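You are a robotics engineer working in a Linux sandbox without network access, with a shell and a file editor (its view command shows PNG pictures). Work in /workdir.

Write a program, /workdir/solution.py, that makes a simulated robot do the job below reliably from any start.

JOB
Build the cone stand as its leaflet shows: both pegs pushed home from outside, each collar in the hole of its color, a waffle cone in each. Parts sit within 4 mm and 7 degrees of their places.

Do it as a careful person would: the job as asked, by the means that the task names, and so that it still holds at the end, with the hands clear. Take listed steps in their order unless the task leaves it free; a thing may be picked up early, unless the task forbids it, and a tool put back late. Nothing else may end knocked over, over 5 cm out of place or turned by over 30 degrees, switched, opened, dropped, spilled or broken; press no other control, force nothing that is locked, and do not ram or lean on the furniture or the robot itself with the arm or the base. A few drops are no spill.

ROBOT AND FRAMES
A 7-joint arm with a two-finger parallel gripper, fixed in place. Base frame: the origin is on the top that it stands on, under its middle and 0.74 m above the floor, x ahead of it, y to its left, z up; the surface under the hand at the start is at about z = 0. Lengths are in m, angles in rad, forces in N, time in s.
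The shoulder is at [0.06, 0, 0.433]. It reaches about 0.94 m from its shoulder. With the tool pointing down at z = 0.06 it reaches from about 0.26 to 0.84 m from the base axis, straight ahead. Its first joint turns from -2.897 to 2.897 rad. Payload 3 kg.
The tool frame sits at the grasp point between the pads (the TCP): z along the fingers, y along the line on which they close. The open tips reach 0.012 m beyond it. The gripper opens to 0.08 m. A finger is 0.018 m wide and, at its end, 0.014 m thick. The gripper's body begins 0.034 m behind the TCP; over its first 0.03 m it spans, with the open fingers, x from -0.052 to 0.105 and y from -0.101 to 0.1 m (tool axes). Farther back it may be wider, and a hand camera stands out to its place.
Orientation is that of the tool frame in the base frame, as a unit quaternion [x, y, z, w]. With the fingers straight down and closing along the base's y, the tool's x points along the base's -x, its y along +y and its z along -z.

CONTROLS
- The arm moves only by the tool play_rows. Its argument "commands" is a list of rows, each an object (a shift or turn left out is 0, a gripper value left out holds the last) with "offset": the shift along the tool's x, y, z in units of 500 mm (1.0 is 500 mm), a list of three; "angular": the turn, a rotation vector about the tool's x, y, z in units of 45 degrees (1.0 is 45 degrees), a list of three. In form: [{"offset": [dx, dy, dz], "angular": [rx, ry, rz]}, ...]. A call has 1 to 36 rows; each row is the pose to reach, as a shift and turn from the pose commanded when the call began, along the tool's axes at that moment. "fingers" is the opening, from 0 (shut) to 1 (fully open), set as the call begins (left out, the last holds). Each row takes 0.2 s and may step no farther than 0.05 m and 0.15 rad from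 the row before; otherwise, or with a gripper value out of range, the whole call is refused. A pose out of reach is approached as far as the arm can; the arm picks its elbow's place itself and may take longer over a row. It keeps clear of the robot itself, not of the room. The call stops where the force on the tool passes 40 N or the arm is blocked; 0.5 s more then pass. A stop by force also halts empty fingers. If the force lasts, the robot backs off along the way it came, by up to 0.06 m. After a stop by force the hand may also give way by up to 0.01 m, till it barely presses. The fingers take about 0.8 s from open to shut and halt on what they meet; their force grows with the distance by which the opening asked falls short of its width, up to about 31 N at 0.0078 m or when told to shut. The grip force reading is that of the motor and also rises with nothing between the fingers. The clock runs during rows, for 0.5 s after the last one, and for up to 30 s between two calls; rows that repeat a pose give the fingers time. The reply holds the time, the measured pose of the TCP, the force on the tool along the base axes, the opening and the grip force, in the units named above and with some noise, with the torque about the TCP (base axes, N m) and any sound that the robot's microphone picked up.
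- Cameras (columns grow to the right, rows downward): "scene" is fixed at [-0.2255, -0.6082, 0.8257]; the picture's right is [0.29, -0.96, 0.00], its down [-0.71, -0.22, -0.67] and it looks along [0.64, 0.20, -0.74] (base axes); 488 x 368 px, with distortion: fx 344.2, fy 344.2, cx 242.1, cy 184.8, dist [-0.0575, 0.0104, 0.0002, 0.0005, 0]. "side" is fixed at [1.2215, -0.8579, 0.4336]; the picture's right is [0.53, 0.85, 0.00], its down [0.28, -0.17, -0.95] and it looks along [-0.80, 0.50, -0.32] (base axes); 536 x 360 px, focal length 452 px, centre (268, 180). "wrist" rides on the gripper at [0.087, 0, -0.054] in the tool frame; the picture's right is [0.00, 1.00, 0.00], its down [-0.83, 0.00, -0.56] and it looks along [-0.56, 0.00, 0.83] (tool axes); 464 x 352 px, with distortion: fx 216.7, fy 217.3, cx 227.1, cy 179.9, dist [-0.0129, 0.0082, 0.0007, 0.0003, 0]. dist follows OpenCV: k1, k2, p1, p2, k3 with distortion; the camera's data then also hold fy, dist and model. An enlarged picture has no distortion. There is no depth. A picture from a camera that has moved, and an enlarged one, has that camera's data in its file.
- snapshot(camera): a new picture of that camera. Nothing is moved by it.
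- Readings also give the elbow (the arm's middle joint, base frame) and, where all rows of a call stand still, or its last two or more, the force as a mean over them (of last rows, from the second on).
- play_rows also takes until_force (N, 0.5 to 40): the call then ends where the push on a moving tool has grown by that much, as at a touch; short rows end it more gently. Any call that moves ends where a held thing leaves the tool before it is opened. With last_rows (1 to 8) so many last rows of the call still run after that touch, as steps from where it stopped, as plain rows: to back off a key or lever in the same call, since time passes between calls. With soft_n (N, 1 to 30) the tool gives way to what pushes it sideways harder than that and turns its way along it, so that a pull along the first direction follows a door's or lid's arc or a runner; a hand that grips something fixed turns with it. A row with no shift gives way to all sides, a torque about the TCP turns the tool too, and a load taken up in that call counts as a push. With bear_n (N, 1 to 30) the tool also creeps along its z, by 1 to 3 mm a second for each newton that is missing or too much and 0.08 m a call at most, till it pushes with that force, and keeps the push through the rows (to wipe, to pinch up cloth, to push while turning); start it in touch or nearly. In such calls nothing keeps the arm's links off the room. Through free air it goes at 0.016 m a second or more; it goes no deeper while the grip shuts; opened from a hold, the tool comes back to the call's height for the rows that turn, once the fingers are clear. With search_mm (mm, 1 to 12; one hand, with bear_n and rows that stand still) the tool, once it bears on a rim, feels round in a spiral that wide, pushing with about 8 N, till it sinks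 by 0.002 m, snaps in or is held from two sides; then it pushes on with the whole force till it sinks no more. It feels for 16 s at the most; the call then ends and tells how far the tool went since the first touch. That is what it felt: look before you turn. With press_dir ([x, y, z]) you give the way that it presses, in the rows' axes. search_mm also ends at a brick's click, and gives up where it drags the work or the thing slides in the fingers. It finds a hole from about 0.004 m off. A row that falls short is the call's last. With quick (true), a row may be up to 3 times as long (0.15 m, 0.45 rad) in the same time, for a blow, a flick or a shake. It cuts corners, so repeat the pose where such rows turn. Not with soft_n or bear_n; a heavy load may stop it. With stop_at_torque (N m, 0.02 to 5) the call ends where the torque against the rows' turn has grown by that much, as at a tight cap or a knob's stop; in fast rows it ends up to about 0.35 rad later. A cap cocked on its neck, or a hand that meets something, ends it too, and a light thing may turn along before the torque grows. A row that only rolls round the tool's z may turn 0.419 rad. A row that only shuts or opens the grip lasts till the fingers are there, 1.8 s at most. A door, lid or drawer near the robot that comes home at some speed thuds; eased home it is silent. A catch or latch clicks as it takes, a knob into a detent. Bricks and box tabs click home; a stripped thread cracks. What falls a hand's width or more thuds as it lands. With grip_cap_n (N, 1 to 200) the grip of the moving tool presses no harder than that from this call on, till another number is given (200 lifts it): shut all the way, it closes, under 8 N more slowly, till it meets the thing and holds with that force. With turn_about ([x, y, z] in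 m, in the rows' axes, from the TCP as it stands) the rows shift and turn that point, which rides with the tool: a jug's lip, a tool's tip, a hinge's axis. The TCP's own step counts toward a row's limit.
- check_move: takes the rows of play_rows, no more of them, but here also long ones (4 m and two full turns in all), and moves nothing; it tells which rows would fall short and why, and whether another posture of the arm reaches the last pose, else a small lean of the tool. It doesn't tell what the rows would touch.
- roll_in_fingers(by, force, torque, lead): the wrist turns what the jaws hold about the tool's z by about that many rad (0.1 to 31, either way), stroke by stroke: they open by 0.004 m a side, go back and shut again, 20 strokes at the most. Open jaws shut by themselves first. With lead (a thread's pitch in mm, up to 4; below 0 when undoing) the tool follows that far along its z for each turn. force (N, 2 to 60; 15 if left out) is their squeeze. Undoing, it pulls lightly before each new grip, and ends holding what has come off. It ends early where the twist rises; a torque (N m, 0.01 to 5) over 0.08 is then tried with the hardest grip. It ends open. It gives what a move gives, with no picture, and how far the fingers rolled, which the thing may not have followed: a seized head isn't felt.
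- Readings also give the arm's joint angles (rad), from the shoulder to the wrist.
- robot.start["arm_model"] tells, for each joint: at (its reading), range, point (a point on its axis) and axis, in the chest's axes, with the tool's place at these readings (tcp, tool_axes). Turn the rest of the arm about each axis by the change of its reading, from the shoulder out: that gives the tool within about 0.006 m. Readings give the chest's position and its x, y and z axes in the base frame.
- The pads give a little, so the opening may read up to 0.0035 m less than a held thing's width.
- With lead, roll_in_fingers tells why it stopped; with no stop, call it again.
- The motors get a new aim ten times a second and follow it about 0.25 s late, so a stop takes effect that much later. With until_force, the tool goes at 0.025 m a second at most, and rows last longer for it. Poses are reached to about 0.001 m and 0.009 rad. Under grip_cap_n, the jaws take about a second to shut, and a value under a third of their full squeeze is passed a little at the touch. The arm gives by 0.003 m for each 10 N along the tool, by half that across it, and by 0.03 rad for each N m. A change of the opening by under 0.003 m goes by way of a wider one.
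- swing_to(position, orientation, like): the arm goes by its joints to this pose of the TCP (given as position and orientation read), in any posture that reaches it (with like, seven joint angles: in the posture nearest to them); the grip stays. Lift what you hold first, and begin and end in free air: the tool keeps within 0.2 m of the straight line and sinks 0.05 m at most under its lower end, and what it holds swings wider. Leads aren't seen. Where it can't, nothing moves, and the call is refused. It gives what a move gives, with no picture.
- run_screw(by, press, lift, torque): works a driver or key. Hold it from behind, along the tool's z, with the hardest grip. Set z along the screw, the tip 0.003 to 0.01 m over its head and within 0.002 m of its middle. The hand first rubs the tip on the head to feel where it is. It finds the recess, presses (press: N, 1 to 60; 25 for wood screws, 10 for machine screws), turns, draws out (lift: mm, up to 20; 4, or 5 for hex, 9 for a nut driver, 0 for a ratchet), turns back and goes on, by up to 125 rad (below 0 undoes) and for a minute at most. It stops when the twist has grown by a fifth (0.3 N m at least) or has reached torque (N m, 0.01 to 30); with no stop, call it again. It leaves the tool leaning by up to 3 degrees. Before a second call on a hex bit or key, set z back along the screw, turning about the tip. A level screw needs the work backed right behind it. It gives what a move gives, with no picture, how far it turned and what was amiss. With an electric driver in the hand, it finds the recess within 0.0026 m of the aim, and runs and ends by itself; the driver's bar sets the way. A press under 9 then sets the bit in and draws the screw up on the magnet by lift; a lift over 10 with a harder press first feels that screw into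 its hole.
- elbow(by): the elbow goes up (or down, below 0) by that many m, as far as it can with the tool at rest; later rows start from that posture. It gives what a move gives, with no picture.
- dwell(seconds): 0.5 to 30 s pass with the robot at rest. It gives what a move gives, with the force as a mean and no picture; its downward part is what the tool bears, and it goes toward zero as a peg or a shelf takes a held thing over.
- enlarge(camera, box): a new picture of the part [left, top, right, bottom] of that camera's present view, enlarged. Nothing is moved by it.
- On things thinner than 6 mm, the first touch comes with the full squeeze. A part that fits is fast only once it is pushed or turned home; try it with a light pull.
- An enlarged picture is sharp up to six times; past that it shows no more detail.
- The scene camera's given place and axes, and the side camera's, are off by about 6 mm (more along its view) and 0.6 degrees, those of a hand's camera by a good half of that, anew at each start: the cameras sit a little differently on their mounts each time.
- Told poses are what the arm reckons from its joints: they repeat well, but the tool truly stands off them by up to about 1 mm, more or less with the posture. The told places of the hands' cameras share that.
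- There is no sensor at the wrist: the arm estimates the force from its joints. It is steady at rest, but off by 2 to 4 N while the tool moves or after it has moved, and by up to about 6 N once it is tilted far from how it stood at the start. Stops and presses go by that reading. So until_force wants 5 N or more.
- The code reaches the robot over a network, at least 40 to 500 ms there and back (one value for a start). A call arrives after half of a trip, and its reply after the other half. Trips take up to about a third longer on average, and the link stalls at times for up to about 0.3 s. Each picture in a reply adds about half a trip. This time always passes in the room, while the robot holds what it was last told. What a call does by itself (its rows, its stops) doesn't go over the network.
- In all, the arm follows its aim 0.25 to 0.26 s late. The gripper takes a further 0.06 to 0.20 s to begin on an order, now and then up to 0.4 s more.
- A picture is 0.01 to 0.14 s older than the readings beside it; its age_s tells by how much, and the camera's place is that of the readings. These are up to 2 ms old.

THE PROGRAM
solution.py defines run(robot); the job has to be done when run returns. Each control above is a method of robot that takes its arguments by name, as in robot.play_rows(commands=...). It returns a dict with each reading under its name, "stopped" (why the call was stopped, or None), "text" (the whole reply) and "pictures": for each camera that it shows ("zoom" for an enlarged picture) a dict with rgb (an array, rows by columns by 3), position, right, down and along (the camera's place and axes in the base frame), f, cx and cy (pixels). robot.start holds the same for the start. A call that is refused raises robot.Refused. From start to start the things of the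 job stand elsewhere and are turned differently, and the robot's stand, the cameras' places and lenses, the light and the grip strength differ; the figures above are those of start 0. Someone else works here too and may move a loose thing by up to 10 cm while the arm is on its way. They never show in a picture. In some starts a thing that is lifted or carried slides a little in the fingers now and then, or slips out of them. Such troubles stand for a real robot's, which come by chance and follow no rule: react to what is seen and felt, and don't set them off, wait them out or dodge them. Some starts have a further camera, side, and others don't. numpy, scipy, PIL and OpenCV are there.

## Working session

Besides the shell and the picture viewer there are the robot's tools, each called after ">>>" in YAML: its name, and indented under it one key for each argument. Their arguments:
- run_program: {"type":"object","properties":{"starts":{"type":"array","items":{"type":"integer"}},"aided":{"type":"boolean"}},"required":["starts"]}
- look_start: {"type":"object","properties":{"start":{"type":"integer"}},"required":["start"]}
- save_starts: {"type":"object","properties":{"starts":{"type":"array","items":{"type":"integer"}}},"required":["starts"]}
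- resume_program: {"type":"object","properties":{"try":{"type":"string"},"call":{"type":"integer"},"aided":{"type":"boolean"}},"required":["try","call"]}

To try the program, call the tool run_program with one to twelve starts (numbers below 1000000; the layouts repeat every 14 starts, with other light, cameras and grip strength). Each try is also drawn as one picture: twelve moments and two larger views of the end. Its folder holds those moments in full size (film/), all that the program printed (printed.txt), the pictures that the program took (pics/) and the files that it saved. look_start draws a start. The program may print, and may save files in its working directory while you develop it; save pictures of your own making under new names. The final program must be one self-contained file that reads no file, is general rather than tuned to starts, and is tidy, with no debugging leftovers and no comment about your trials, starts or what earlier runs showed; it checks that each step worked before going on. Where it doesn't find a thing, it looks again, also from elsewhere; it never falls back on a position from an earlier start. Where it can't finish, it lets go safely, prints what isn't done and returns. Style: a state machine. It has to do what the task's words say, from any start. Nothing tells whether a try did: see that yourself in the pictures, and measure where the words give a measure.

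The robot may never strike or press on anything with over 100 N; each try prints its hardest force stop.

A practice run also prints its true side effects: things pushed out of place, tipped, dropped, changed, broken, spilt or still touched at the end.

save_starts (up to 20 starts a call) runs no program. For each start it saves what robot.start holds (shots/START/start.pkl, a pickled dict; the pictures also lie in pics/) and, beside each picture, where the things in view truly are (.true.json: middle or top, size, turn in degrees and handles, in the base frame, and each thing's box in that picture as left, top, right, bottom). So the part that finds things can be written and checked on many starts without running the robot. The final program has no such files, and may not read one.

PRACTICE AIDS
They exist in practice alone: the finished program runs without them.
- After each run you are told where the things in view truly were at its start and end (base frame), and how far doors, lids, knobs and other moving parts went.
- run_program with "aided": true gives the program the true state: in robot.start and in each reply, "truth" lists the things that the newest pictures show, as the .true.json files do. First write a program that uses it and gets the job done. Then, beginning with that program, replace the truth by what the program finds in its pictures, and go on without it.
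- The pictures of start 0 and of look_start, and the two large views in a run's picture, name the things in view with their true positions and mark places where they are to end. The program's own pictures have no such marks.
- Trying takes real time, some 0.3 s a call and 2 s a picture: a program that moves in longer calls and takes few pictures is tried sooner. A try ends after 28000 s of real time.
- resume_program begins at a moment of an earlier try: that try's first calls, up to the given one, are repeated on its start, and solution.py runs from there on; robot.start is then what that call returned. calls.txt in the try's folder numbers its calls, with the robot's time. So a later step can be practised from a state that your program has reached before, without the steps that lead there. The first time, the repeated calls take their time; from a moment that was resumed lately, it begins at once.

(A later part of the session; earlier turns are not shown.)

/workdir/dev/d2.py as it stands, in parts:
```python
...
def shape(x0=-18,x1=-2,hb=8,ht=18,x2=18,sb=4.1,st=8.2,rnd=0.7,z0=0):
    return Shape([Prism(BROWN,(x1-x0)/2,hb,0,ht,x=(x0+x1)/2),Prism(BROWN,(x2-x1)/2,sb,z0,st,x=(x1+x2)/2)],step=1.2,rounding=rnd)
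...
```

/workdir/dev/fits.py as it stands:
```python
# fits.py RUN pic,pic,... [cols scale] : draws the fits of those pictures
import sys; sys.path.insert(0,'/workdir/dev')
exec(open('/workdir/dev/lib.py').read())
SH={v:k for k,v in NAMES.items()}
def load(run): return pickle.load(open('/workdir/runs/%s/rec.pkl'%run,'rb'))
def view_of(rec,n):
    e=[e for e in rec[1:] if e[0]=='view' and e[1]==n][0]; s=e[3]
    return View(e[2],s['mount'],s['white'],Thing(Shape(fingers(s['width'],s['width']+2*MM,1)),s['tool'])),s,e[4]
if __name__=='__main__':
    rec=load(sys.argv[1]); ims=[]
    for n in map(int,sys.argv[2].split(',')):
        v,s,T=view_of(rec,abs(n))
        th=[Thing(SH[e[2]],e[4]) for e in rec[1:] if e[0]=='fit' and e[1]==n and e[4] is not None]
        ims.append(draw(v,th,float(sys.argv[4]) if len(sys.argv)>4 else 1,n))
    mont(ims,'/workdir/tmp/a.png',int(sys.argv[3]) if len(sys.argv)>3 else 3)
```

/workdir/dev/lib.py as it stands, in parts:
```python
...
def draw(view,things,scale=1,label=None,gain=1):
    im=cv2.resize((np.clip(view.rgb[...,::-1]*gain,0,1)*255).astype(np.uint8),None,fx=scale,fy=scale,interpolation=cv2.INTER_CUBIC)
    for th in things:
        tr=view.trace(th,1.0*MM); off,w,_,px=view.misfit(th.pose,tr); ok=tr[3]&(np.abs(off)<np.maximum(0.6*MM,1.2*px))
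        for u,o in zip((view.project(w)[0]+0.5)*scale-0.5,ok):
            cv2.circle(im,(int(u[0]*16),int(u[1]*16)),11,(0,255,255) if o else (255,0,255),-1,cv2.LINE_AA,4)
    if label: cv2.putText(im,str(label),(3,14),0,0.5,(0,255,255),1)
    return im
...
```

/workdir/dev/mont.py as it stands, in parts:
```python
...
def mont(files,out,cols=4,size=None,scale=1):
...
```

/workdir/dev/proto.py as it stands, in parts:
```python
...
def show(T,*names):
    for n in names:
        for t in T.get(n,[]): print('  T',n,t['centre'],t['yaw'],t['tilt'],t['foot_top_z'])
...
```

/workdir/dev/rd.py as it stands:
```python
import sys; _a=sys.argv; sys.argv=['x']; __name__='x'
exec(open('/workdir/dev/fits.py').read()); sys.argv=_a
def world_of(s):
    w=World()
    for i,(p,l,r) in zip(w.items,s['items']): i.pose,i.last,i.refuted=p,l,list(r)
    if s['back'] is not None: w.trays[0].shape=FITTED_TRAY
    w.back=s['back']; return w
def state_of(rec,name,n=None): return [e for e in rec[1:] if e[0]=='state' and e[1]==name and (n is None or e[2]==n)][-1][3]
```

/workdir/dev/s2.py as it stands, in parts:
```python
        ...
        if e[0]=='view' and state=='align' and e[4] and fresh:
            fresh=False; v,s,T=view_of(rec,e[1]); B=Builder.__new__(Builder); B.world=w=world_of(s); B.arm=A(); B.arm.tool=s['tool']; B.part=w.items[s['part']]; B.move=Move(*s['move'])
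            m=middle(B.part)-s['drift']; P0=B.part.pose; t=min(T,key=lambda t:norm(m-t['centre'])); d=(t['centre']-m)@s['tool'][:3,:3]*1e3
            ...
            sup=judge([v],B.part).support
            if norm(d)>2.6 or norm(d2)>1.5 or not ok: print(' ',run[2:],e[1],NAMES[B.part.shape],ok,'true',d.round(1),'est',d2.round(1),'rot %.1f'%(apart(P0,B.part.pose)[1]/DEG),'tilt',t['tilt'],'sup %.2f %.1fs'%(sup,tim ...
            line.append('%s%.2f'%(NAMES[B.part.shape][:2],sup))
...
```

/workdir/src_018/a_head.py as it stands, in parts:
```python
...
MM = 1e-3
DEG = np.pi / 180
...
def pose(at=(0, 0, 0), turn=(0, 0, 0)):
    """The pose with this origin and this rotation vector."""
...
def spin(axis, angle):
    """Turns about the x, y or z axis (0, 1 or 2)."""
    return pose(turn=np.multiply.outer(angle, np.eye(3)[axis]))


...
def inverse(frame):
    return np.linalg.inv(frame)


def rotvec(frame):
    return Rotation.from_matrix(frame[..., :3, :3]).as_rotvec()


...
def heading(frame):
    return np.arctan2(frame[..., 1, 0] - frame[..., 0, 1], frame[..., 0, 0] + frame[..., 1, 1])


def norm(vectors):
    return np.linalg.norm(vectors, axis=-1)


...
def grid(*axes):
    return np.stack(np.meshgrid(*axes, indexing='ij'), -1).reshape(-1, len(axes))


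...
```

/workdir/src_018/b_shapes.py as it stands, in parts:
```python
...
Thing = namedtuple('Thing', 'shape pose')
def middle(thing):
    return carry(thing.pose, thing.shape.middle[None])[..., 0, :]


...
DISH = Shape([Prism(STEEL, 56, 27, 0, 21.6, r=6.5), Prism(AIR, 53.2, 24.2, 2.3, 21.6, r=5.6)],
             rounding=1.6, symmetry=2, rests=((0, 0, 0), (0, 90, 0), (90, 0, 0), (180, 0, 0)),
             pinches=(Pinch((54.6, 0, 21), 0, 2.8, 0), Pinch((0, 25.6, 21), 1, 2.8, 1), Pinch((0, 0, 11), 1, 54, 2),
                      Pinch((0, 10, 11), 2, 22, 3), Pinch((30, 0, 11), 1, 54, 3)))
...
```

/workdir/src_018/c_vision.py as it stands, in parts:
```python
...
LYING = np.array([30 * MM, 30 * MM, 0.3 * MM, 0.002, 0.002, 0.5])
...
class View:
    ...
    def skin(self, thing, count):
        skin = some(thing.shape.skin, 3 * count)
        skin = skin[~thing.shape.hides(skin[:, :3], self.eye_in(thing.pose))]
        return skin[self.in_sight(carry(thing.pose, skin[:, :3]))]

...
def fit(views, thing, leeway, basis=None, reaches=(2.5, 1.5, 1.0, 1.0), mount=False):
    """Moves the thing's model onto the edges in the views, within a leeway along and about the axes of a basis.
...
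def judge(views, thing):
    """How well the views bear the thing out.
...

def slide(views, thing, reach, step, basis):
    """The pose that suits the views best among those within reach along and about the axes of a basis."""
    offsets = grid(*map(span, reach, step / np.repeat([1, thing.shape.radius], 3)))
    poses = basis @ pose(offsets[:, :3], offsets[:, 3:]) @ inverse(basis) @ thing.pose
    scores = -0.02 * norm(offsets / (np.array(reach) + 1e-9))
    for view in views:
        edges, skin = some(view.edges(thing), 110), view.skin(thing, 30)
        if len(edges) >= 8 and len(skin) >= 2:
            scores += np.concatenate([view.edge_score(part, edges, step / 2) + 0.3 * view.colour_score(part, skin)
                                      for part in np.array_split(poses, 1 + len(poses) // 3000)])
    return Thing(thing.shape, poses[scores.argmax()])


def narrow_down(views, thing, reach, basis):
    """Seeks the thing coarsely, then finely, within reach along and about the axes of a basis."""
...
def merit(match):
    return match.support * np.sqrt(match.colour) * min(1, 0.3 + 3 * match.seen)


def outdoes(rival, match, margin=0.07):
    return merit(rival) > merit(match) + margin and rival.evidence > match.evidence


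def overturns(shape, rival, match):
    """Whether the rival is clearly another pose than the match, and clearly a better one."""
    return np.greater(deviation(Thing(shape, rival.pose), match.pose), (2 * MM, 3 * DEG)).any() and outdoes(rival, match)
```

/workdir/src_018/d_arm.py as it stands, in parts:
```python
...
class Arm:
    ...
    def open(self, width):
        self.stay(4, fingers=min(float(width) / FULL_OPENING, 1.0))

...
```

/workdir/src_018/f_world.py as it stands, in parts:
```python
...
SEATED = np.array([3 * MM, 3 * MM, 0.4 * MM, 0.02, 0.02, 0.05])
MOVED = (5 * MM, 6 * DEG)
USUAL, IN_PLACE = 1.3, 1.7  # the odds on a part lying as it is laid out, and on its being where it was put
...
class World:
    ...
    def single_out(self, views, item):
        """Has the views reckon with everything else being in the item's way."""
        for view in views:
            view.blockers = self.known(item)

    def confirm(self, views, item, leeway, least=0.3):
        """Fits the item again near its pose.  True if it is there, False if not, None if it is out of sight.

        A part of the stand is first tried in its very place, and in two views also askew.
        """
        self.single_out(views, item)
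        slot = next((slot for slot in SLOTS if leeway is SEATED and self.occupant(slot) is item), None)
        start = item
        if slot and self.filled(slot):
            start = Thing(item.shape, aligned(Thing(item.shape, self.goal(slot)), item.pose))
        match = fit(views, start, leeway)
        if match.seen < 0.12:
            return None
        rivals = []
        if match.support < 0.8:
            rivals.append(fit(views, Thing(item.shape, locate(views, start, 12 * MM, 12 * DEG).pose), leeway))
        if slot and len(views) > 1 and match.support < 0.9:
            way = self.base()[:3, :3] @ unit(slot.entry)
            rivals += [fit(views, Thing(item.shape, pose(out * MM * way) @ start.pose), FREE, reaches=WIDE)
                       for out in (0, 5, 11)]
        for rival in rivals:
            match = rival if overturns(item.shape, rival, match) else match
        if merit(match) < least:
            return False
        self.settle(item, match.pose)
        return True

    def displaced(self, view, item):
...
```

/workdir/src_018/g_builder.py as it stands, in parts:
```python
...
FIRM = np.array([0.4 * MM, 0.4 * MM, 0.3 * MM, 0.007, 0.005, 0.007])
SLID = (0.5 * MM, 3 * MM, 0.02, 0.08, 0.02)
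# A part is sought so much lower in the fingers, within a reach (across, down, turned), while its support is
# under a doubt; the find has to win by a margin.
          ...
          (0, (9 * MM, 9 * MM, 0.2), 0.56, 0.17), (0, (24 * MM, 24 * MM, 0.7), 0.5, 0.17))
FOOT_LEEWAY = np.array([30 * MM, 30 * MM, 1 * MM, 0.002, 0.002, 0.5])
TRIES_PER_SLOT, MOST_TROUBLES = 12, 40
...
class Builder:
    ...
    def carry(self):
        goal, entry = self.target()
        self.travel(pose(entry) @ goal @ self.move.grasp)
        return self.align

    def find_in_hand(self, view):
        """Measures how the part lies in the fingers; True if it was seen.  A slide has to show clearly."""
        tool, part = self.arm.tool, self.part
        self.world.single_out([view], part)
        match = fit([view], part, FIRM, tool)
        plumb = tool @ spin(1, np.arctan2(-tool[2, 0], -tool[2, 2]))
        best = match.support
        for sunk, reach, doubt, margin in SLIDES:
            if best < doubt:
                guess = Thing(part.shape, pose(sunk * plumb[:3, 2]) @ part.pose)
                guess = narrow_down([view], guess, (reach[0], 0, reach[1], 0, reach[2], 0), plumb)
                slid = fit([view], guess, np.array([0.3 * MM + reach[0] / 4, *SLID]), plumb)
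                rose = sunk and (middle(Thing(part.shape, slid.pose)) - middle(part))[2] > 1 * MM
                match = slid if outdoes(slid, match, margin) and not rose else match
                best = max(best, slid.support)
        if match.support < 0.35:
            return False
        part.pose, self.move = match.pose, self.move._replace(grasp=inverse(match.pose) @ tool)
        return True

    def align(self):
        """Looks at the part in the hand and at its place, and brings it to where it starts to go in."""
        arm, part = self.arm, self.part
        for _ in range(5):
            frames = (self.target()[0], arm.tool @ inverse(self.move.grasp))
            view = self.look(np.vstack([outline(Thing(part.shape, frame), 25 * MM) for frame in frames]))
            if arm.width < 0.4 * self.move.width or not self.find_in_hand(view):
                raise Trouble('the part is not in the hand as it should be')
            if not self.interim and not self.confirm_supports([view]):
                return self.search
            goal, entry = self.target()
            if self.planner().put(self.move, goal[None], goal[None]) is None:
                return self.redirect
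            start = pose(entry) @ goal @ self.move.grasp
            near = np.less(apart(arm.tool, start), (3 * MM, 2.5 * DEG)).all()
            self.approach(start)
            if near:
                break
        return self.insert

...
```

```bash
cd /workdir && awk '/^== plan #42/{f=1} /^== plan #10[0-9]/{f=0} f' runs/018_start4/dev.txt | grep -v "^     \(ctray\|ftray\|upright\|peg\|rack\)" | cut -c1-170 | head -100
```

```text
== plan #42 cpu68 left dish
   plan dish  w3 [ 100.7 -301.7   32.8] tilt 5 cam 89 [ 400.5 -300.1   38.8] tilt 5 cam 101
== inspect #42 cpu69 left dish
   #43 t171 27 finge=0.21 [ 101.2 -302.5  178.3] F [0.2 0.1 0.9] w17.1 q357 -1.2 -0.1 0.3 0.2  
   pic 18 #44 f254
     dish True sup 0.50 col 0.66 seen 0.73 d [-0.4  0.2  0.1] 0.2 ERR [-0.2  1.5 -0. ] yaw -0.3 tilt 0.0/0
     dish True sup 0.65 col 0.52 seen 0.72 d [-0.5 -0.3  0. ] 0.0 ERR [ 0.1 -0.6 -0.2] yaw -0.2 tilt 0.0/0
== pick #44 cpu72 left dish
   #45 t179 19 until=10 [ 101.3 -302.2   93.3] F [1.5 1.2 1.8] w17.1 q357 -0.4 1.3 0.2 -0.8  
   pic 19 #46 f216
     dish True sup 0.44 col 0.69 seen 0.67 d [0.  0.  0.1] 0.1 ERR [-0.2  1.5  0.1] yaw -0.2 tilt 0.0/0
     dish True sup 0.61 col 0.69 seen 0.49 d [ 0.1 -1.2  0.1] 0.1 ERR [ 0.2 -1.8 -0.1] yaw -0.2 tilt 0.0/0
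   pic 20 #47 f420
     dish True sup 0.57 col 0.70 seen 0.68 d [ 0.1 -0.7  0.2] 0.1 ERR [-0.1  0.8  0.3] yaw -0.1 tilt 0.0/0
   #48 t186 14 until=10 [ 101.3 -302.1   34. ] F [0.9 0.4 1.4] w17.1 q357 -0.2 1.6 0.2 -1.1  
   #49 t188 6 finge=0.00 grip_=200 [ 101.4 -302.3   33. ] F [-0.2  0.4  0.3] w2.7 q357 -0.2 1.6 0.2 -1.2  
   #50 t191 6  [ 101.5 -302.2   55.7] F [-0.6  2.  -2.5] w2.7 q357 -0.3 1.5 0.2 -1.0  
== carry #50 cpu74 left dish
   #51 t199 31  [ 401.5 -300.5   65.9] F [-0.4 -0.1 -0.5] w2.7 q357 -0.2 0.7 0.3 0.1  
== align #51 cpu74 left dish
     TRUTH drip dish [ 348. -312.   54.] yaw 11.0 tilt 0
   pic 21 #52 f287
     in hand True sup 0.51 col 0.65 seen 0.58 d [-0.3 -0.2 19.4] [ 0.2 11.6  0.2] ERR [ -1.1   5.3 -18.8] yaw -0.2 tilt 11.6/0
     foot True sup 0.73 col 0.81 seen 0.22 d [0.1 0.3 0.1] 0.1 ERR [ 0.9 -0.9  0.2] yaw 0.1 tilt 0.1/0
   #53 t206 27  [ 401.8 -298.3   85.8] F [-0.6 -1.  -0.1] w2.7 q357 -0.2 0.5 0.0 0.3  
   #54 t208 4 until=7 [ 401.2 -297.8   73. ] F [1.3 0.3 1.3] w2.7 q357 -0.1 0.5 -0.0 0.3  
     TRUTH drip dish [ 349. -312.   61.] yaw 12.0 tilt 11
   pic 22 #55 f306
     in hand True sup 0.56 col 0.72 seen 0.61 d [ 2.4 -0.4  3.1] [-0.9 16.9 -0.9] ERR [ -2.5  11.4 -22.6] yaw 0.1 tilt 17.0/11
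     foot True sup 0.70 col 0.69 seen 0.20 d [ 0.2 -0.5 -0.1] 0.1 ERR [ 1.  -1.4  0.1] yaw 0.0 tilt 0.1/0
== redirect #55 cpu75 left dish
== carry #55 cpu75 left dish
   #56 t217 34  [ 294.2 -323.4   91. ] F [ 0.4  0.6 -1. ] w2.7 q357 0.6 -0.3 0.6 -2.6  
   #57 t219 elbow by=0.30 [ 294.  -323.3   90.6] F [-0.6  0.2 -0.7] w2.7 q357 0.2 0.1 0.6 -2.8  out of reach, approached as far as the arm can: row 1
== align #57 cpu75 left dish
     TRUTH drip dish [ 346. -307.   81.] yaw -170.0 tilt 29
   pic 23 #58 f294
     in hand True sup 0.44 col 0.75 seen 0.61 d [-0.1 -0.1  0.1] [-0.2  0.1  0. ] ERR [  1.9  -4.3 -25.1] yaw 1.1 tilt 0.2/29
     foot True sup 0.79 col 0.93 seen 0.22 d [-0.5 -0.3  0.3] 0.0 ERR [ 0.6 -1.8  0.4] yaw 0.1 tilt 0.1/0
   #59 t222 4 until=7 [ 293.6 -324.2   77.1] F [-1.   0.6 -0.4] w2.7 q357 0.2 0.1 0.6 -2.8  
     TRUTH drip dish [ 346. -307.   68.] yaw -170.0 tilt 28
   pic 24 #60 f298
     in hand True sup 0.49 col 0.73 seen 0.65 d [-0.1  0.   0.2] [-0.2 -0.1 -0.2] ERR [  1.6  -4.5 -26.4] yaw 1.4 tilt 0.5/28
     foot True sup 0.72 col 0.91 seen 0.19 d [ 0.1 -0.1 -0. ] 0.0 ERR [ 0.7 -1.9  0.4] yaw 0.1 tilt 0.1/0
   #61 t225 2 until=7 [ 293.8 -324.3   76.4] F [-0.6  1.   1. ] w2.7 q357 0.2 0.1 0.6 -2.8  
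== insert #61 cpu77 left dish
   #62 t227 5 until=8 [ 293.7 -323.9   61.4] F [0.3 0.7 1.6] w2.7 q357 0.2 0.1 0.6 -2.8  
== release #62 cpu77 left dish
   #63 t229 4 finge=0.21 [ 293.7 -323.8   61.3] F [ 0.7 -0.2  1.5] w16.5 q357 0.2 0.1 0.6 -2.8  
   #64 t232 8  [ 293.9 -324.1  121.2] F [ 0.8  0.8 -1.8] w16.5 q357 0.3 0.1 0.7 -2.8  
== check #64 cpu77 left dish
   #65 t235 12 finge=1.00 [ 371.8 -342.5  200.6] F [-0.1  1.5  0.8] w79.8 q357 0.3 -0.1 0.6 -3.0  
     TRUTH drip dish [ 345. -300.   32.] yaw -169.0 tilt 11
   pic 25 #66 f429
   #67 t240 14 finge=1.00 [ 322.4 -340.4  200.3] F [0.9 1.4 0.6] w79.8 q357 0.2 0.3 0.4 -2.0  
   pic 26 #68 f377
     foot True sup 0.85 col 0.91 seen 0.44 d [ 0.   0.9 -0. ] 0.1 ERR [ 0.7 -1.   0.3] yaw 0.0 tilt 0.1/0
     dish True sup 0.47 col 0.84 seen 0.63 d [-2.6 13.   0.2] 0.7 ERR [ 0.2  2.1 -4.7] yaw 0.0 tilt 0.6/11
== choose #68 cpu79 left dish
== plan #68 cpu79 left dish
   plan dish  w3 [ 290.7 -307.6   39.8] tilt 1 cam 101 [ 293.2 -320.7   38.9] tilt 0 cam 101
== inspect #68 cpu79 left dish
   #69 t248 21 finge=0.21 [ 291.7 -307.9  177.9] F [ 0.6 -0.9  0.7] w16.2 q357 -0.3 0.1 0.3 0.4  
   pic 27 #70 f260
     foot True sup 0.83 col 0.89 seen 0.51 d [-0.1 -0.2 -0.1] 0.1 ERR [ 0.6 -1.2  0.3] yaw 0.1 tilt 0.1/0
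== pick #70 cpu80 left dish
   #71 t253 18 until=10 [ 292.  -308.5   99.4] F [-0.2 -0.6  1.3] w16.2 q357 -0.1 0.3 0.1 0.2  
   pic 28 #72 f216
     foot True sup 0.86 col 0.78 seen 0.33 d [-0.1  0.2 -0.1] 0.1 ERR [ 0.5 -1.1  0.2] yaw -0.0 tilt 0.1/0
   pic 29 #73 f404
     dish True sup 0.54 col 0.75 seen 0.64 d [ 3.  -2.1  0.3] 1.8 ERR [ 3.   0.  -4.7] yaw -1.8 tilt 0.8/11
   #74 t257 4  [ 293.8 -308.6   99.6] F [-0.1  1.5  1. ] w16.2 q357 -0.1 0.3 0.0 0.3  
   #75 t261 14 until=10 [ 294.1 -308.9   40.7] F [ 1.1 -0.7  0.9] w16.2 q357 0.0 0.3 -0.1 0.3  
   #76 t263 6 finge=0.00 grip_=200 [ 292.9 -309.    40.8] F [-1.9  1.3  2.3] w2.7 q357 0.0 0.3 -0.1 0.3  
   #77 t265 5 until=10 [ 294.4 -309.2   55.8] F [ 0.5  1.5 -2.7] w2.7 q357 -0.0 0.3 -0.1 0.3  
== carry #77 cpu80 left dish
   #78 t268 10  [ 293.3 -321.5   67.4] F [-0.8  1.9 -1.7] w2.7 q357 0.0 0.3 -0.0 0.2  
== align #78 cpu80 left dish
   pic 30 #79 f275
     in hand True sup 0.65 col 0.93 seen 0.42 d [-8.1  0.2 -2. ] [-0.3 10.1 -0.7] ERR [ 1.3 -3.4 -1.1] yaw 1.0 tilt 10.1/11
     foot True sup 0.87 col 0.77 seen 0.22 d [0.3 0.3 0.2] 0.1 ERR [-0.2 -0.7  0.4] yaw 0.0 tilt 0.1/0
== redirect #79 cpu81 left dish
== set_aside #79 cpu81 left dish
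== carry #79 cpu81 left dish (interim)
   #80 t274 16  [ 496.2 -465.    43. ] F [-0.1  2.2  0.7] w2.7 q357 0.1 -0.1 0.2 -0.3  
== align #80 cpu81 left dish (interim)
     TRUTH drip dish [ 527. -419.   34.] yaw -121.0 tilt 1
   pic 31 #81 f270
     in hand True sup 0.66 col 0.96 seen 0.42 d [0.  0.1 0. ] [-0.3 -0.1 -0. ] ERR [ 3.  -2.5 -0.3] yaw 1.1 tilt 0.3/1
   #82 t276 2 until=7 [ 496.1 -465.    42.7] F [1.1 1.8 1.1] w2.7 q357 0.1 -0.1 0.2 -0.3  
== insert #82 cpu82 left dish (interim)
   #83 t278 6 until=6 [ 495.6 -464.7   21.7] F [-0.4  1.   0.9] w2.7 q357 0.1 -0.1 0.2 -0.3  
== release #83 cpu82 left dish (interim)
   #84 t280 4 finge=0.21 [ 495.7 -464.8   21.9] F [1.5 1.5 1.2] w16.5 q357 0.1 -0.1 0.2 -0.3  
   #85 t283 8  [ 495.8 -464.5   81.4] F [ 1.3  0.2 -1.7] w16.5 q357 0.1 -0.1 0.2 -0.2  
== check #85 cpu82 left dish (interim)
     TRUTH drip dish [ 527. -419.   11.] yaw -121.0 tilt 0
   pic 32 #86 f331
     dish True sup 0.56 col 0.82 seen 0.70 d [-0.6  0.3  0.1] 0.7 ERR [ 2.3 -1.8  0.2] yaw 0.3 tilt 0.1/0
== choose #86 cpu82 left dish (interim)
```

```bash
cd /workdir && cat > dev/t1.py <<'E'
exec(open('/workdir/dev/rd.py').read())
ims=[]
for run,n in (('018_start4',21),('018_start4',20),('018_start4',25),('018_start4',26)):
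    rec=load(run); v,s,T=view_of(rec,n); w=world_of(s); part=w.items[s['part']]; tool=s['tool']; w.single_out([v],part)
    f=[e for e in rec[1:] if e[0]=='fit' and e[2]=='dish' and e[1] in (n,n+1)][0]
    m=fit([v],part,FIRM,tool); print(m[1:])
    ims+= [draw(v,[],1.4,n),draw(v,[Thing(DISH,m.pose)],1.4,n),draw(v,[Thing(DISH,f[4])],1.4,n)]
mont(ims,'/workdir/tmp/a.png',3)
E
python3 dev/t1.py
```

```text
(np.float64(0.37373737373737376), np.float32(0.7532675), 0.455188679245283, np.float64(0.043500000000000004))
(np.float64(0.5753424657534246), np.float32(0.69443566), 0.6768867924528302, np.float64(0.3255))
(np.float64(0.25704225352112675), np.float32(0.8069653), 0.6580188679245284, np.float64(-0.09))
(np.float64(0.36477987421383645), np.float32(0.7230073), 0.7382075471698113, np.float64(0.0525))
```

View /workdir/tmp/a.png

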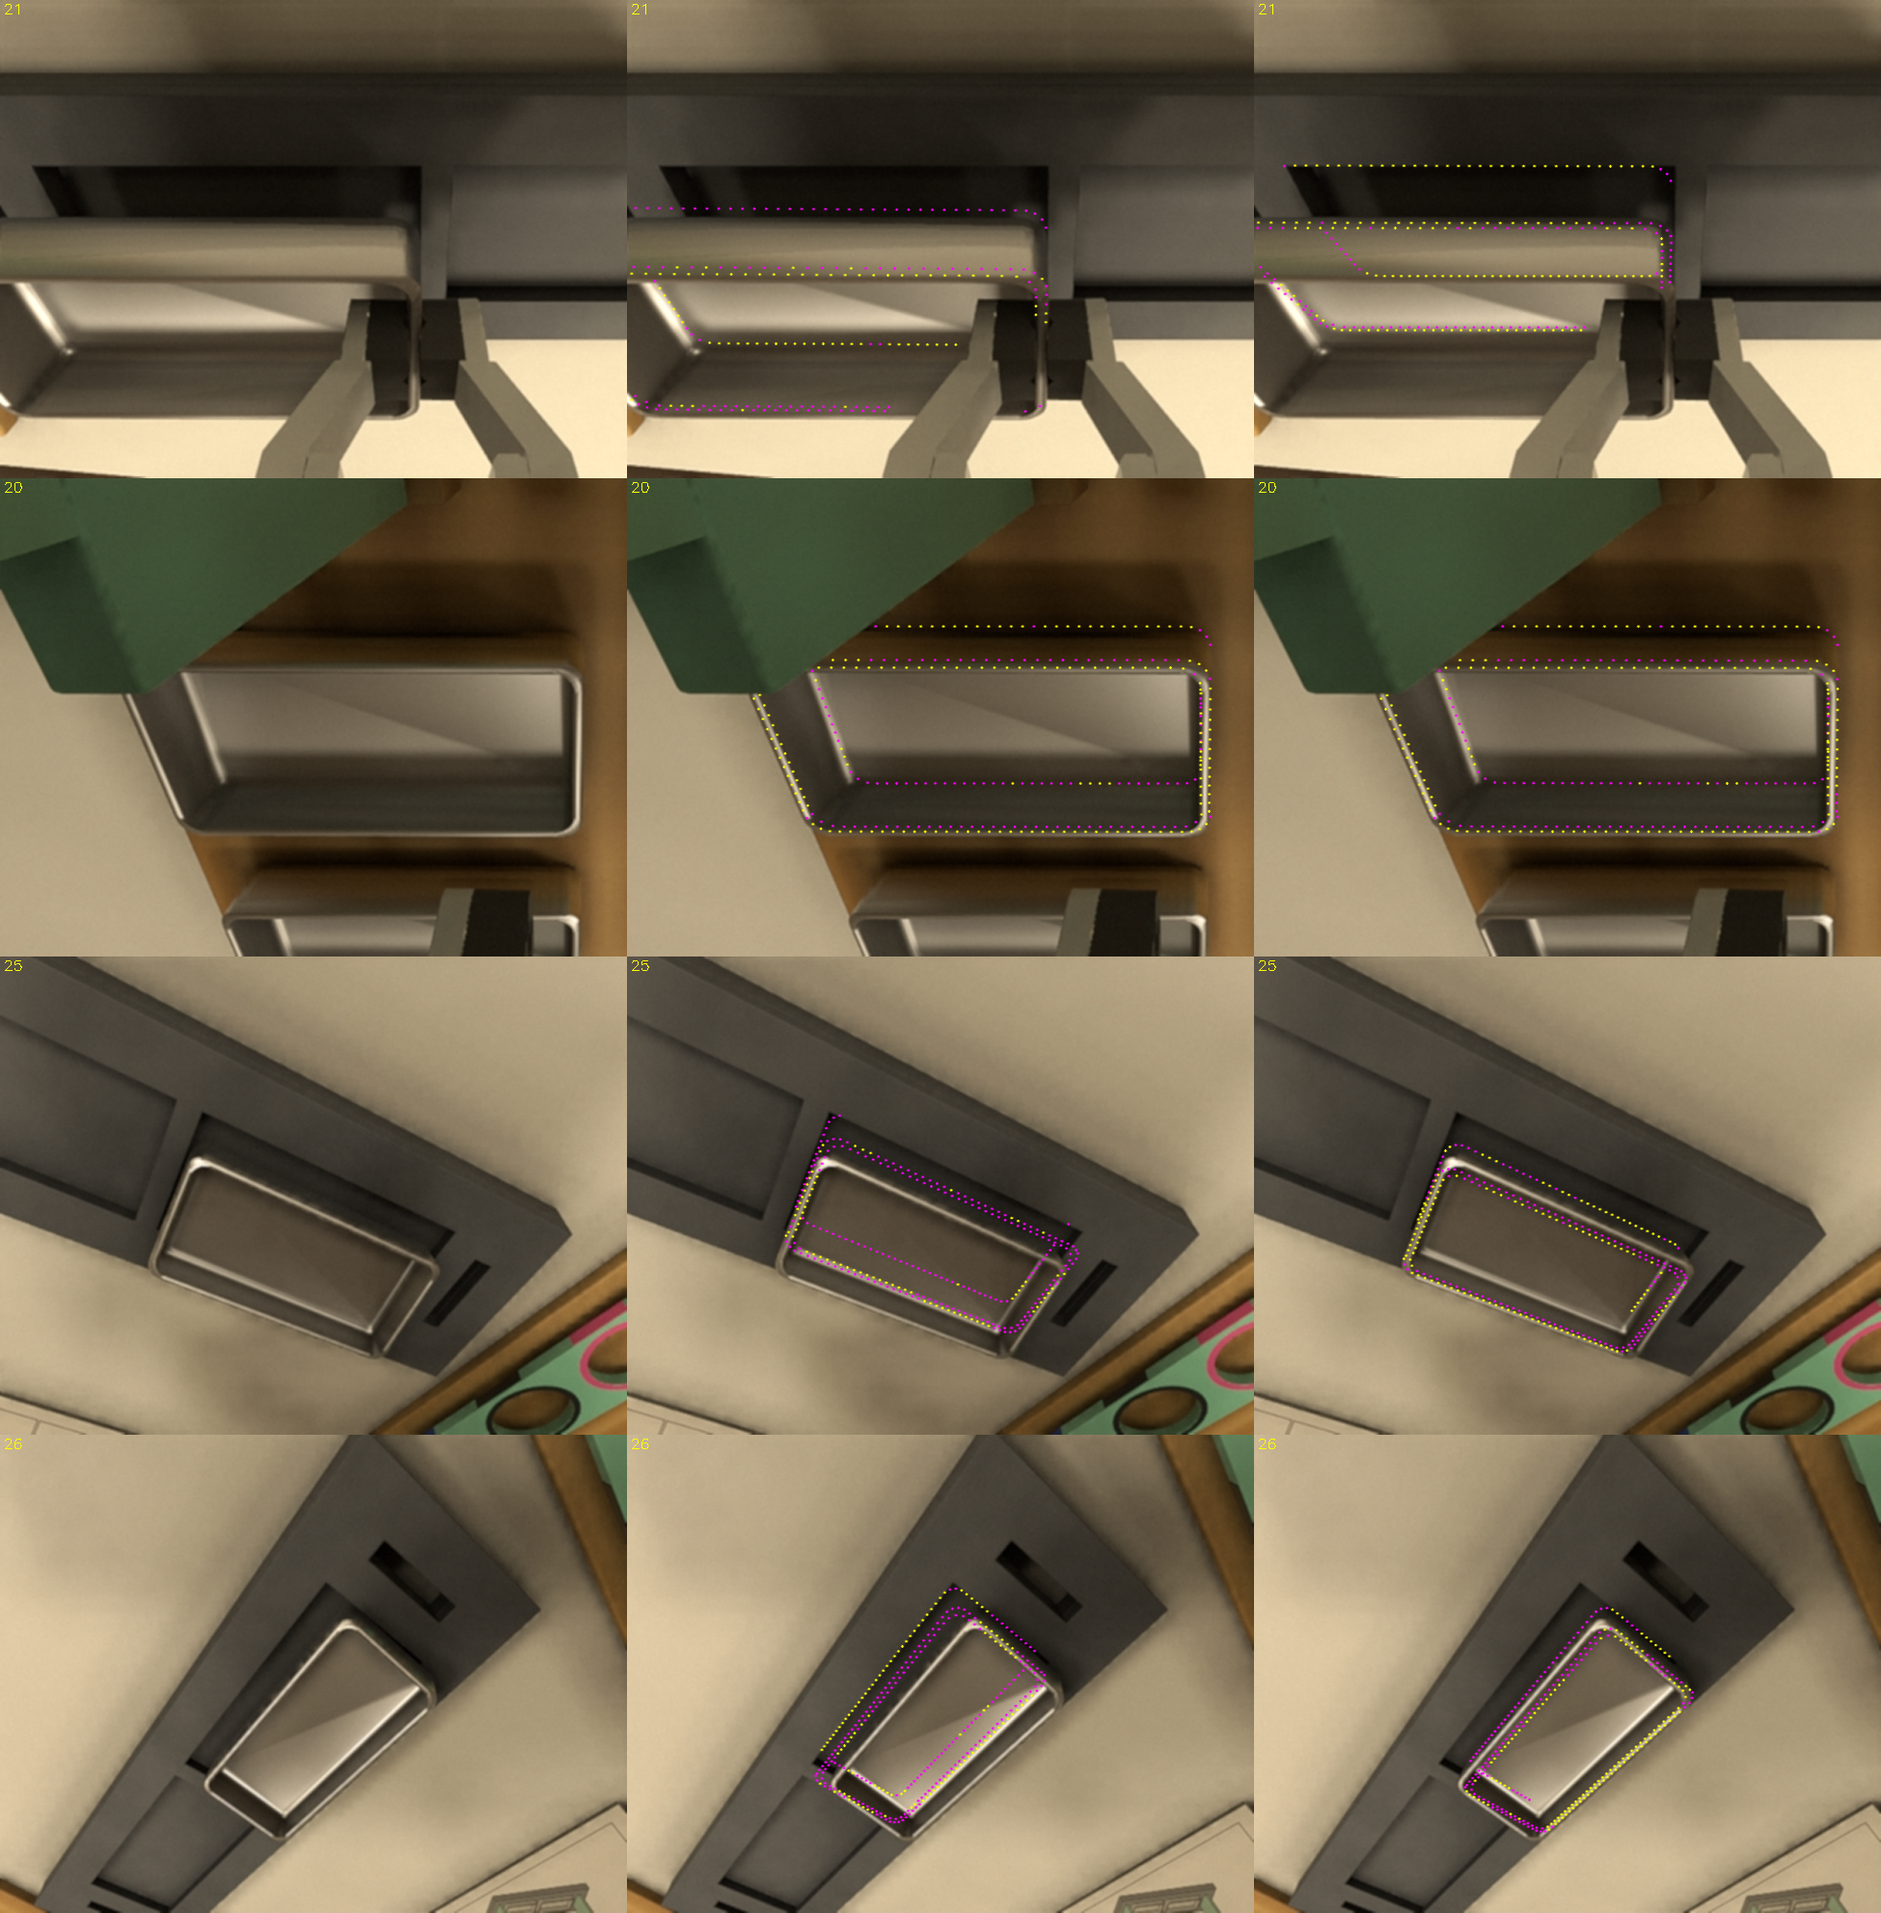

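```bash
cd /workdir && cat > dev/d1.py <<'E'
# polish on lying dishes in zoomed pre-pick views, and in hand
exec(open('/workdir/dev/rd.py').read())
def polish(views,thing,leeway,basis,axes,step=1.5*MM):
    best=judge(views,thing); M=[best]
    for off in grid((-1,0,1),(-1,0,1)):
        M.append(fit(views,Thing(thing.shape,pose(basis[:3,axes]@off*step)@thing.pose),leeway,basis,reaches=(1.0,1.0)))
    return M
for run in sys.argv[1:]:
    rec=load(run); state=None; last=None; footerr=np.zeros(3)
    V=[]
    for e in rec[1:]:
        if e[0]=='state':
            if state=='pick' and last and e[1]=='carry': V.append(last)
            state=e[1]; last=None
        if e[0]=='view': last=e[1]
    for n in V:
        v,s,T=view_of(rec,n); w=world_of(s); part=w.items[s['part']]
        if part.shape is not DISH: continue
        part.pose=[e for e in rec[1:] if e[0]=='fit' and e[1]==n][0][4]; w.single_out([v],part)
        t=min([t for t in T if 'dish' in t['name']],key=lambda t:norm(middle(part)-t['centre']))
        t0=time.time(); M=polish([v],part,LYING,pose(middle(part))@spin(2,heading(part.pose)),[0,1]); b=max(M,key=lambda m:m.evidence)
        err=lambda m:((middle(Thing(DISH,m.pose))-s['drift']-t['centre'])*1e3)[:2]
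        print(run,n,'was',err(M[0]),'sup %.2f'%M[0].support,' now',err(b),'sup %.2f'%b.support,'%.1fs'%(time.time()-t0),'drift',s['drift']*1e3)
E
python3 dev/d1.py 018_start4 018_start2 018_start6 018_start1 017_start6 017_start5 017_start4 016_start3 016_start7 016_start0
```

```text
018_start4 20 was [-0.14  0.83] sup 0.57  now [-1.98 -1.07] sup 0.76 0.5s drift [-1.06  0.7  -0.29]
018_start4 29 was [3.   0.03] sup 0.54  now [ 1.45 -2.26] sup 0.57 0.4s drift [-1.06  0.7  -0.29]
018_start4 35 was [ 0.42 -0.47] sup 0.75  now [1.18 0.63] sup 0.79 0.4s drift [-1.06  0.7  -0.29]
018_start4 42 was [-0.55 -1.03] sup 0.66  now [ 1.14 -1.01] sup 0.71 0.4s drift [-1.06  0.7  -0.29]
018_start2 20 was [-0.27 -1.94] sup 0.72  now [-1.68 -1.83] sup 0.78 0.4s drift [-1.4   0.54  0.41]
018_start2 27 was [-0.06 -2.2 ] sup 0.80  now [ 1.3  -2.07] sup 0.82 0.4s drift [-1.4   0.54  0.41]
018_start6 20 was [-0.37 -1.42] sup 0.81  now [-1.85 -1.42] sup 0.84 0.4s drift [-1.51 -0.42  0.35]
018_start6 27 was [-0.49 -1.63] sup 0.83  now [ 1.05 -1.57] sup 0.85 0.4s drift [-1.51 -0.42  0.35]
018_start1 20 was [-0.46 -1.26] sup 0.71  now [-1.74 -1.33] sup 0.76 0.4s drift [ 1.45 -0.38  0.36]
018_start1 27 was [-0.34 -0.34] sup 0.80  now [ 1.42 -0.2 ] sup 0.84 0.4s drift [ 1.45 -0.38  0.36]
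017_start6 20 was [-0.4  -1.41] sup 0.81  now [-1.87 -1.53] sup 0.89 0.4s drift [-1.53 -0.38 -0.36]
017_start6 27 was [ 0.67 -1.06] sup 0.78  now [ 1.7  -1.39] sup 0.85 0.4s drift [-1.53 -0.38 -0.36]
017_start5 20 was [-0.46 -1.14] sup 0.77  now [-1.52 -1.28] sup 0.82 0.4s drift [0.48 1.18 0.4 ]
017_start5 26 was [ 1.56 -1.7 ] sup 0.83  now [ 1.86 -1.77] sup 0.84 0.4s drift [0.48 1.18 0.4 ]
017_start4 20 was [ 0.38 -1.27] sup 0.74  now [-1.65 -1.59] sup 0.75 0.4s drift [-0.98  0.81 -0.27]
017_start4 36 was [-1.16 -1.47] sup 0.70  now [-1.2  -1.62] sup 0.91 0.4s drift [-0.98  0.81 -0.27]
016_start3 20 was [ 0.27 -1.02] sup 0.78  now [ 0.27 -1.02] sup 0.78 0.5s drift [ 1.58 -0.43  0.69]
016_start3 30 was [-0.1  -0.67] sup 0.61  now [-0.11 -0.64] sup 0.73 0.5s drift [ 1.58 -0.43  0.69]
016_start7 20 was [-0.29  0.76] sup 0.70  now [-1.77  0.86] sup 0.73 0.5s drift [ 0.63  0.97 -0.27]
016_start7 26 was [-0.3  -0.51] sup 0.74  now [-0.3  -0.51] sup 0.74 0.4s drift [ 0.63  0.97 -0.27]
016_start0 20 was [ 0.21 -2.  ] sup 0.81  now [ 0.21 -2.  ] sup 0.81 0.4s drift [ 0.87  1.36 -0.46]
016_start0 26 was [ 0.17 -2.34] sup 0.72  now [ 2.11 -2.48] sup 0.81 0.4s drift [ 0.87  1.36 -0.46]
```

```bash
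cd /workdir && python3 - <<'E'
p='src/c_vision.py'; s=open(p).read()
s=s.replace('''def slide(views, thing''','''def nudged(views, thing, leeway, basis, shifts):
    """Close fits from starts shifted along the axes of a basis, for edges that are easily taken for their neighbours."""
    return [fit(views, Thing(thing.shape, pose(basis[:3, :3] @ shift) @ thing.pose), leeway, basis, (1.0, 1.0))
            for shift in shifts]


def slide(views, thing''')
open(p,'w').write(s)

p='src/f_world.py'; s=open(p).read()
s=s.replace('''        for rival in rivals:
            match = rival if overturns(item.shape, rival, match) else match
''','''        for rival in rivals:
            match = rival if overturns(item.shape, rival, match) else match
        if leeway is LYING and match.support < 0.75:
            thing = Thing(item.shape, match.pose)
            rival = max(nudged(views, thing, leeway, pose(middle(thing)), NUDGES), key=merit)
            match = rival if outdoes(rival, match) else match
''')
s=s.replace("MOVED = (5","NUDGES = 1.5 * MM * grid((-1, 0, 1), (-1, 0, 1), [0])\nMOVED = (5")
open(p,'w').write(s)

p='src/g_builder.py'; s=open(p).read()
a=s.index('    def find_in_hand'); b=s.index('    def align')
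s=s[:a]+'''    def find_in_hand(self, view):
        """Measures how the part lies in the fingers; True if it was seen.  The odder a slide, the clearer it has to show."""
        tool, part = self.arm.tool, self.part
        plumb = tool @ spin(1, np.arctan2(-tool[2, 0], -tool[2, 2]))

        def worth(match):
            x, y, z = carry(inverse(tool) @ match.pose, part.shape.skin[:, :3]).T
            pinched = ((np.abs(x) < 10 * MM) & (np.abs(y) < self.arm.width / 2 + 3 * MM) & (z < 12 * MM)).any()
            step = inverse(plumb) @ match.pose @ inverse(part.pose) @ plumb
            across, _, down = step[:3, 3] / MM
            oddity = 0.04 * abs(across) + max(-0.04 * down, 0.01 * down) + 0.01 * norm(rotvec(step)) / DEG
            return pinched * merit(match) - min(oddity, 0.22)

        self.world.single_out([view], part)
        matches = [fit([view], part, FIRM, tool)]
        if matches[0].support < 0.85:
            matches += nudged([view], part, FIRM, plumb, MM * grid((-1.5, 0, 1.5), [0], (-1, 1, 3)))
        for sunk, across, down, turn, doubt in SLIDES:
            if max(matches, key=worth).support < doubt:
                guess = Thing(part.shape, pose(sunk * plumb[:3, 2]) @ part.pose)
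                guess = narrow_down([view], guess, (across, 0, down, 0, turn, 0), plumb)
                matches.append(fit([view], guess, np.array([0.3 * MM + across / 4, *SLID]), plumb))
        match = max(matches, key=worth)
        if match.support < 0.35:
            return False
        part.pose, self.move = match.pose, self.move._replace(grasp=inverse(match.pose) @ tool)
        return True

'''+s[b:]
a=s.index("# A part is sought so much"); b=s.index("FOOT_LEEWAY")
s=s[:a]+'''# A held part is sought so much lower, and so far across, down and turned from there, while its support is under this.
SLIDES = ((2 * MM, 0, 2 * MM, 0.1, 0.85), (7 * MM, 0, 7 * MM, 0.25, 0.78),
          (0, 9 * MM, 9 * MM, 0.25, 0.62), (0, 24 * MM, 24 * MM, 0.7, 0.5))
'''+s[b:]
open(p,'w').write(s)
p='dev/s2.py'; s=open(p).read()
s=s.replace("B.arm.tool=s['tool'];","B.arm.tool=s['tool']; B.arm.width=s['width'];").replace("if norm(d)>2.6 or norm(d2)>1.5 or not ok:","if (norm(d)>2.9 or norm(d2)>1.5 or not ok) and t['tilt']!=90:")
open(p,'w').write(s)
E
python3 dev/s2.py 017_start2 017_start4 017_start5 017_start6 018_start2 018_start1 > tmp/o1.txt & python3 dev/s2.py 016_start0 016_start1 016_start3 016_start7 018_start4 018_start6 > tmp/o2.txt; wait; cat tmp/o1.txt tmp/o2.txt | cut -c1-170
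```

```text
  7_start2 32 dish True true [ 0.7 -0.   6.6] est [ 0.2 -0.2  6. ] rot 1.9 tilt 1 sup 0.81 0.5s
  7_start2 102 cone True true [ 1.5 -1.5 -0.5] est [ 1.1 -0.1  2. ] rot 0.4 tilt 84 sup 0.79 0.7s
  7_start2 118 cone True true [-1.3 -1.7  1.5] est [-0.6 -1.5  0.2] rot 1.3 tilt 178 sup 0.89 0.2s
017_start2 di0.77 di0.81 up0.90 up0.88 ra0.92 pe0.75 pe0.76 pu0.82 pi0.68 bl0.72 bl0.81 co0.79 co0.91 co0.91 co0.89 co0.90 co0.90 co0.89 co0.92
  7_start4 21 dish True true [1.2 0.1 6. ] est [-0.5  0.4  4.8] rot 1.8 tilt 1 sup 0.67 0.6s
  7_start4 37 dish True true [-0.5 -0.3  4.7] est [-0.   0.3  2.6] rot 0.9 tilt 1 sup 0.66 0.6s
017_start4 di0.67 di0.66 up0.79 up0.80 ra0.92 pe0.73
  7_start5 91 cone True true [ 2.9 -0.5 -2.2] est [ 2.  -0.  -2.5] rot 0.2 tilt 86 sup 0.92 0.7s
017_start5 di0.88 di0.81 up0.78 up0.86 ra0.93 pe0.75 pe0.69 pu0.81 pi0.77 bl0.81 bl0.79 co0.92 co0.91 co0.89 co0.92 co0.89 co0.94 co0.88 co0.93
017_start6 di0.88 di0.84 up0.85 up0.82 ra0.93 pe0.75 pe0.67 pu0.77 pi0.78 bl0.81 bl0.78 co0.90 co0.87 co0.91 co0.90 co0.92 co0.90 co0.85 co0.90
  8_start2 28 dish True true [0.8 0.2 6.1] est [ 0.  -0.1  5.5] rot 2.0 tilt 1 sup 0.81 0.6s
  8_start2 35 upright True true [-7.7 -0.5 18.5] est [-5.8  0.3 13.5] rot 0.4 tilt 0 sup 0.69 0.7s
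  8_start2 49 rack True true [ 1.  -0.2  7.6] est [0.3 0.5 6.5] rot 0.4 tilt 1 sup 0.92 1.0s
  8_start2 120 cone True true [ 2.  -2.9  1.5] est [ 1.7 -0.1  0.2] rot 0.1 tilt 178 sup 0.87 0.5s
018_start2 di0.85 di0.81 up0.69 up0.88 ra0.92 pe0.75 pe0.79 pu0.81 pi0.68 bl0.82 bl0.83 co0.92 co0.91 co0.87 co0.87 co0.78 co0.92 co0.84 co0.90 co0.84
  8_start1 21 dish True true [1.4 0.  9. ] est [-0.  -0.1  7.4] rot 1.5 tilt 2 sup 0.84 0.7s
  8_start1 28 dish True true [ 1.5 -0.4  6.9] est [-0.  -0.6  5.7] rot 2.8 tilt 2 sup 0.78 0.7s
  8_start1 89 black True true [-1.6 -1.3  1. ] est [-0.6 -1.  -1. ] rot 1.4 tilt 0 sup 0.80 0.6s
018_start1 di0.84 di0.78 up0.84 up0.86 ra0.92 pe0.75 pe0.70 pu0.81 pi0.82 bl0.80 bl0.79 co0.94 co0.91 co0.93 co0.90 co0.84 co0.94 co0.90 co0.92 co0.91
  6_start0 87 cone True true [ 2.1  0.5 -1.1] est [ 1.5  0.1 -0.6] rot 0.6 tilt 86 sup 0.92 0.3s
016_start0 di0.85 di0.85 up0.86 up0.85 ra0.93 pe0.75 pe0.66 pu0.77 pi0.73 bl0.70 bl0.79 co0.92
  6_start1 27 dish True true [ 1.2 -0.4  4.1] est [-0.3 -0.3  3.1] rot 1.5 tilt 1 sup 0.70 0.7s
016_start1 di0.90 di0.70 up0.81 up0.88 ra0.92 pe0.75 pe0.76 pe0.81 pe0.72 pe0.82 pe0.73 pe0.79 pe0.74 pe0.80 pe0.73 pe0.82 pe0.79 pe0.81
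  6_start3 129 cone True true [-0.3 -0.3 -0.3] est [-0.8  0.4  1.4] rot 0.7 tilt 86 sup 0.80 0.8s
016_start3 di0.83 di0.65 up0.80 up0.80 ra0.91 pe0.67 pe0.53 pu0.69 pi0.67 bl0.73 bl0.73 co0.86 co0.89 co0.88 co0.92 co0.83 co0.90 co0.80 co0.92
  6_start7 87 cone True true [ 1.3 -0.4 -2.4] est [ 1.6  0.3 -0.3] rot 0.4 tilt 86 sup 0.86 0.2s
016_start7 di0.76 di0.82 up0.80 up0.76 ra0.92 pe0.74 pe0.61 pu0.79 pi0.74 bl0.67 bl0.76 co0.86 co0.91 co0.86 co0.86 co0.86 co0.92 co0.81 co0.93
  8_start4 21 dish True true [-1.5 -0.1 -0.1] est [-1.7  0.3 -0.9] rot 0.5 tilt 0 sup 0.76 0.6s
  8_start4 30 dish True true [-1.6 -0.3 -3.8] est [-5.1  0.2 -2.7] rot 10.2 tilt 11 sup 0.65 0.7s
  8_start4 71 peg True true [-0.8  0.5 -0.1] est [-1.2 -0.  -1.1] rot 3.1 tilt 0 sup 0.76 0.6s
018_start4 di0.76 di0.65 di0.67 di0.78 up0.81 up0.83 ra0.92 pe0.76 pe0.69 pu0.70 pi0.65 bl0.72 bl0.84 co0.91 co0.75 co0.61 co0.89 co0.91 co0.93 co0.86 co0.85
  8_start6 84 black True true [ 0.7 -0.1 -0.1] est [ 1.5 -0.  -0.7] rot 0.0 tilt 0 sup 0.85 0.6s
  8_start6 122 cone True true [0.  0.1 0.1] est [-1.4 -0.1  2.2] rot 0.3 tilt 86 sup 0.86 0.5s
018_start6 di0.82 di0.81 up0.84 up0.83 ra0.93 pe0.75 pe0.65 pu0.73 pi0.80 bl0.85 bl0.79 co0.94 co0.91 co0.90 co0.91 co0.86 co0.92 co0.85 co0.92
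```

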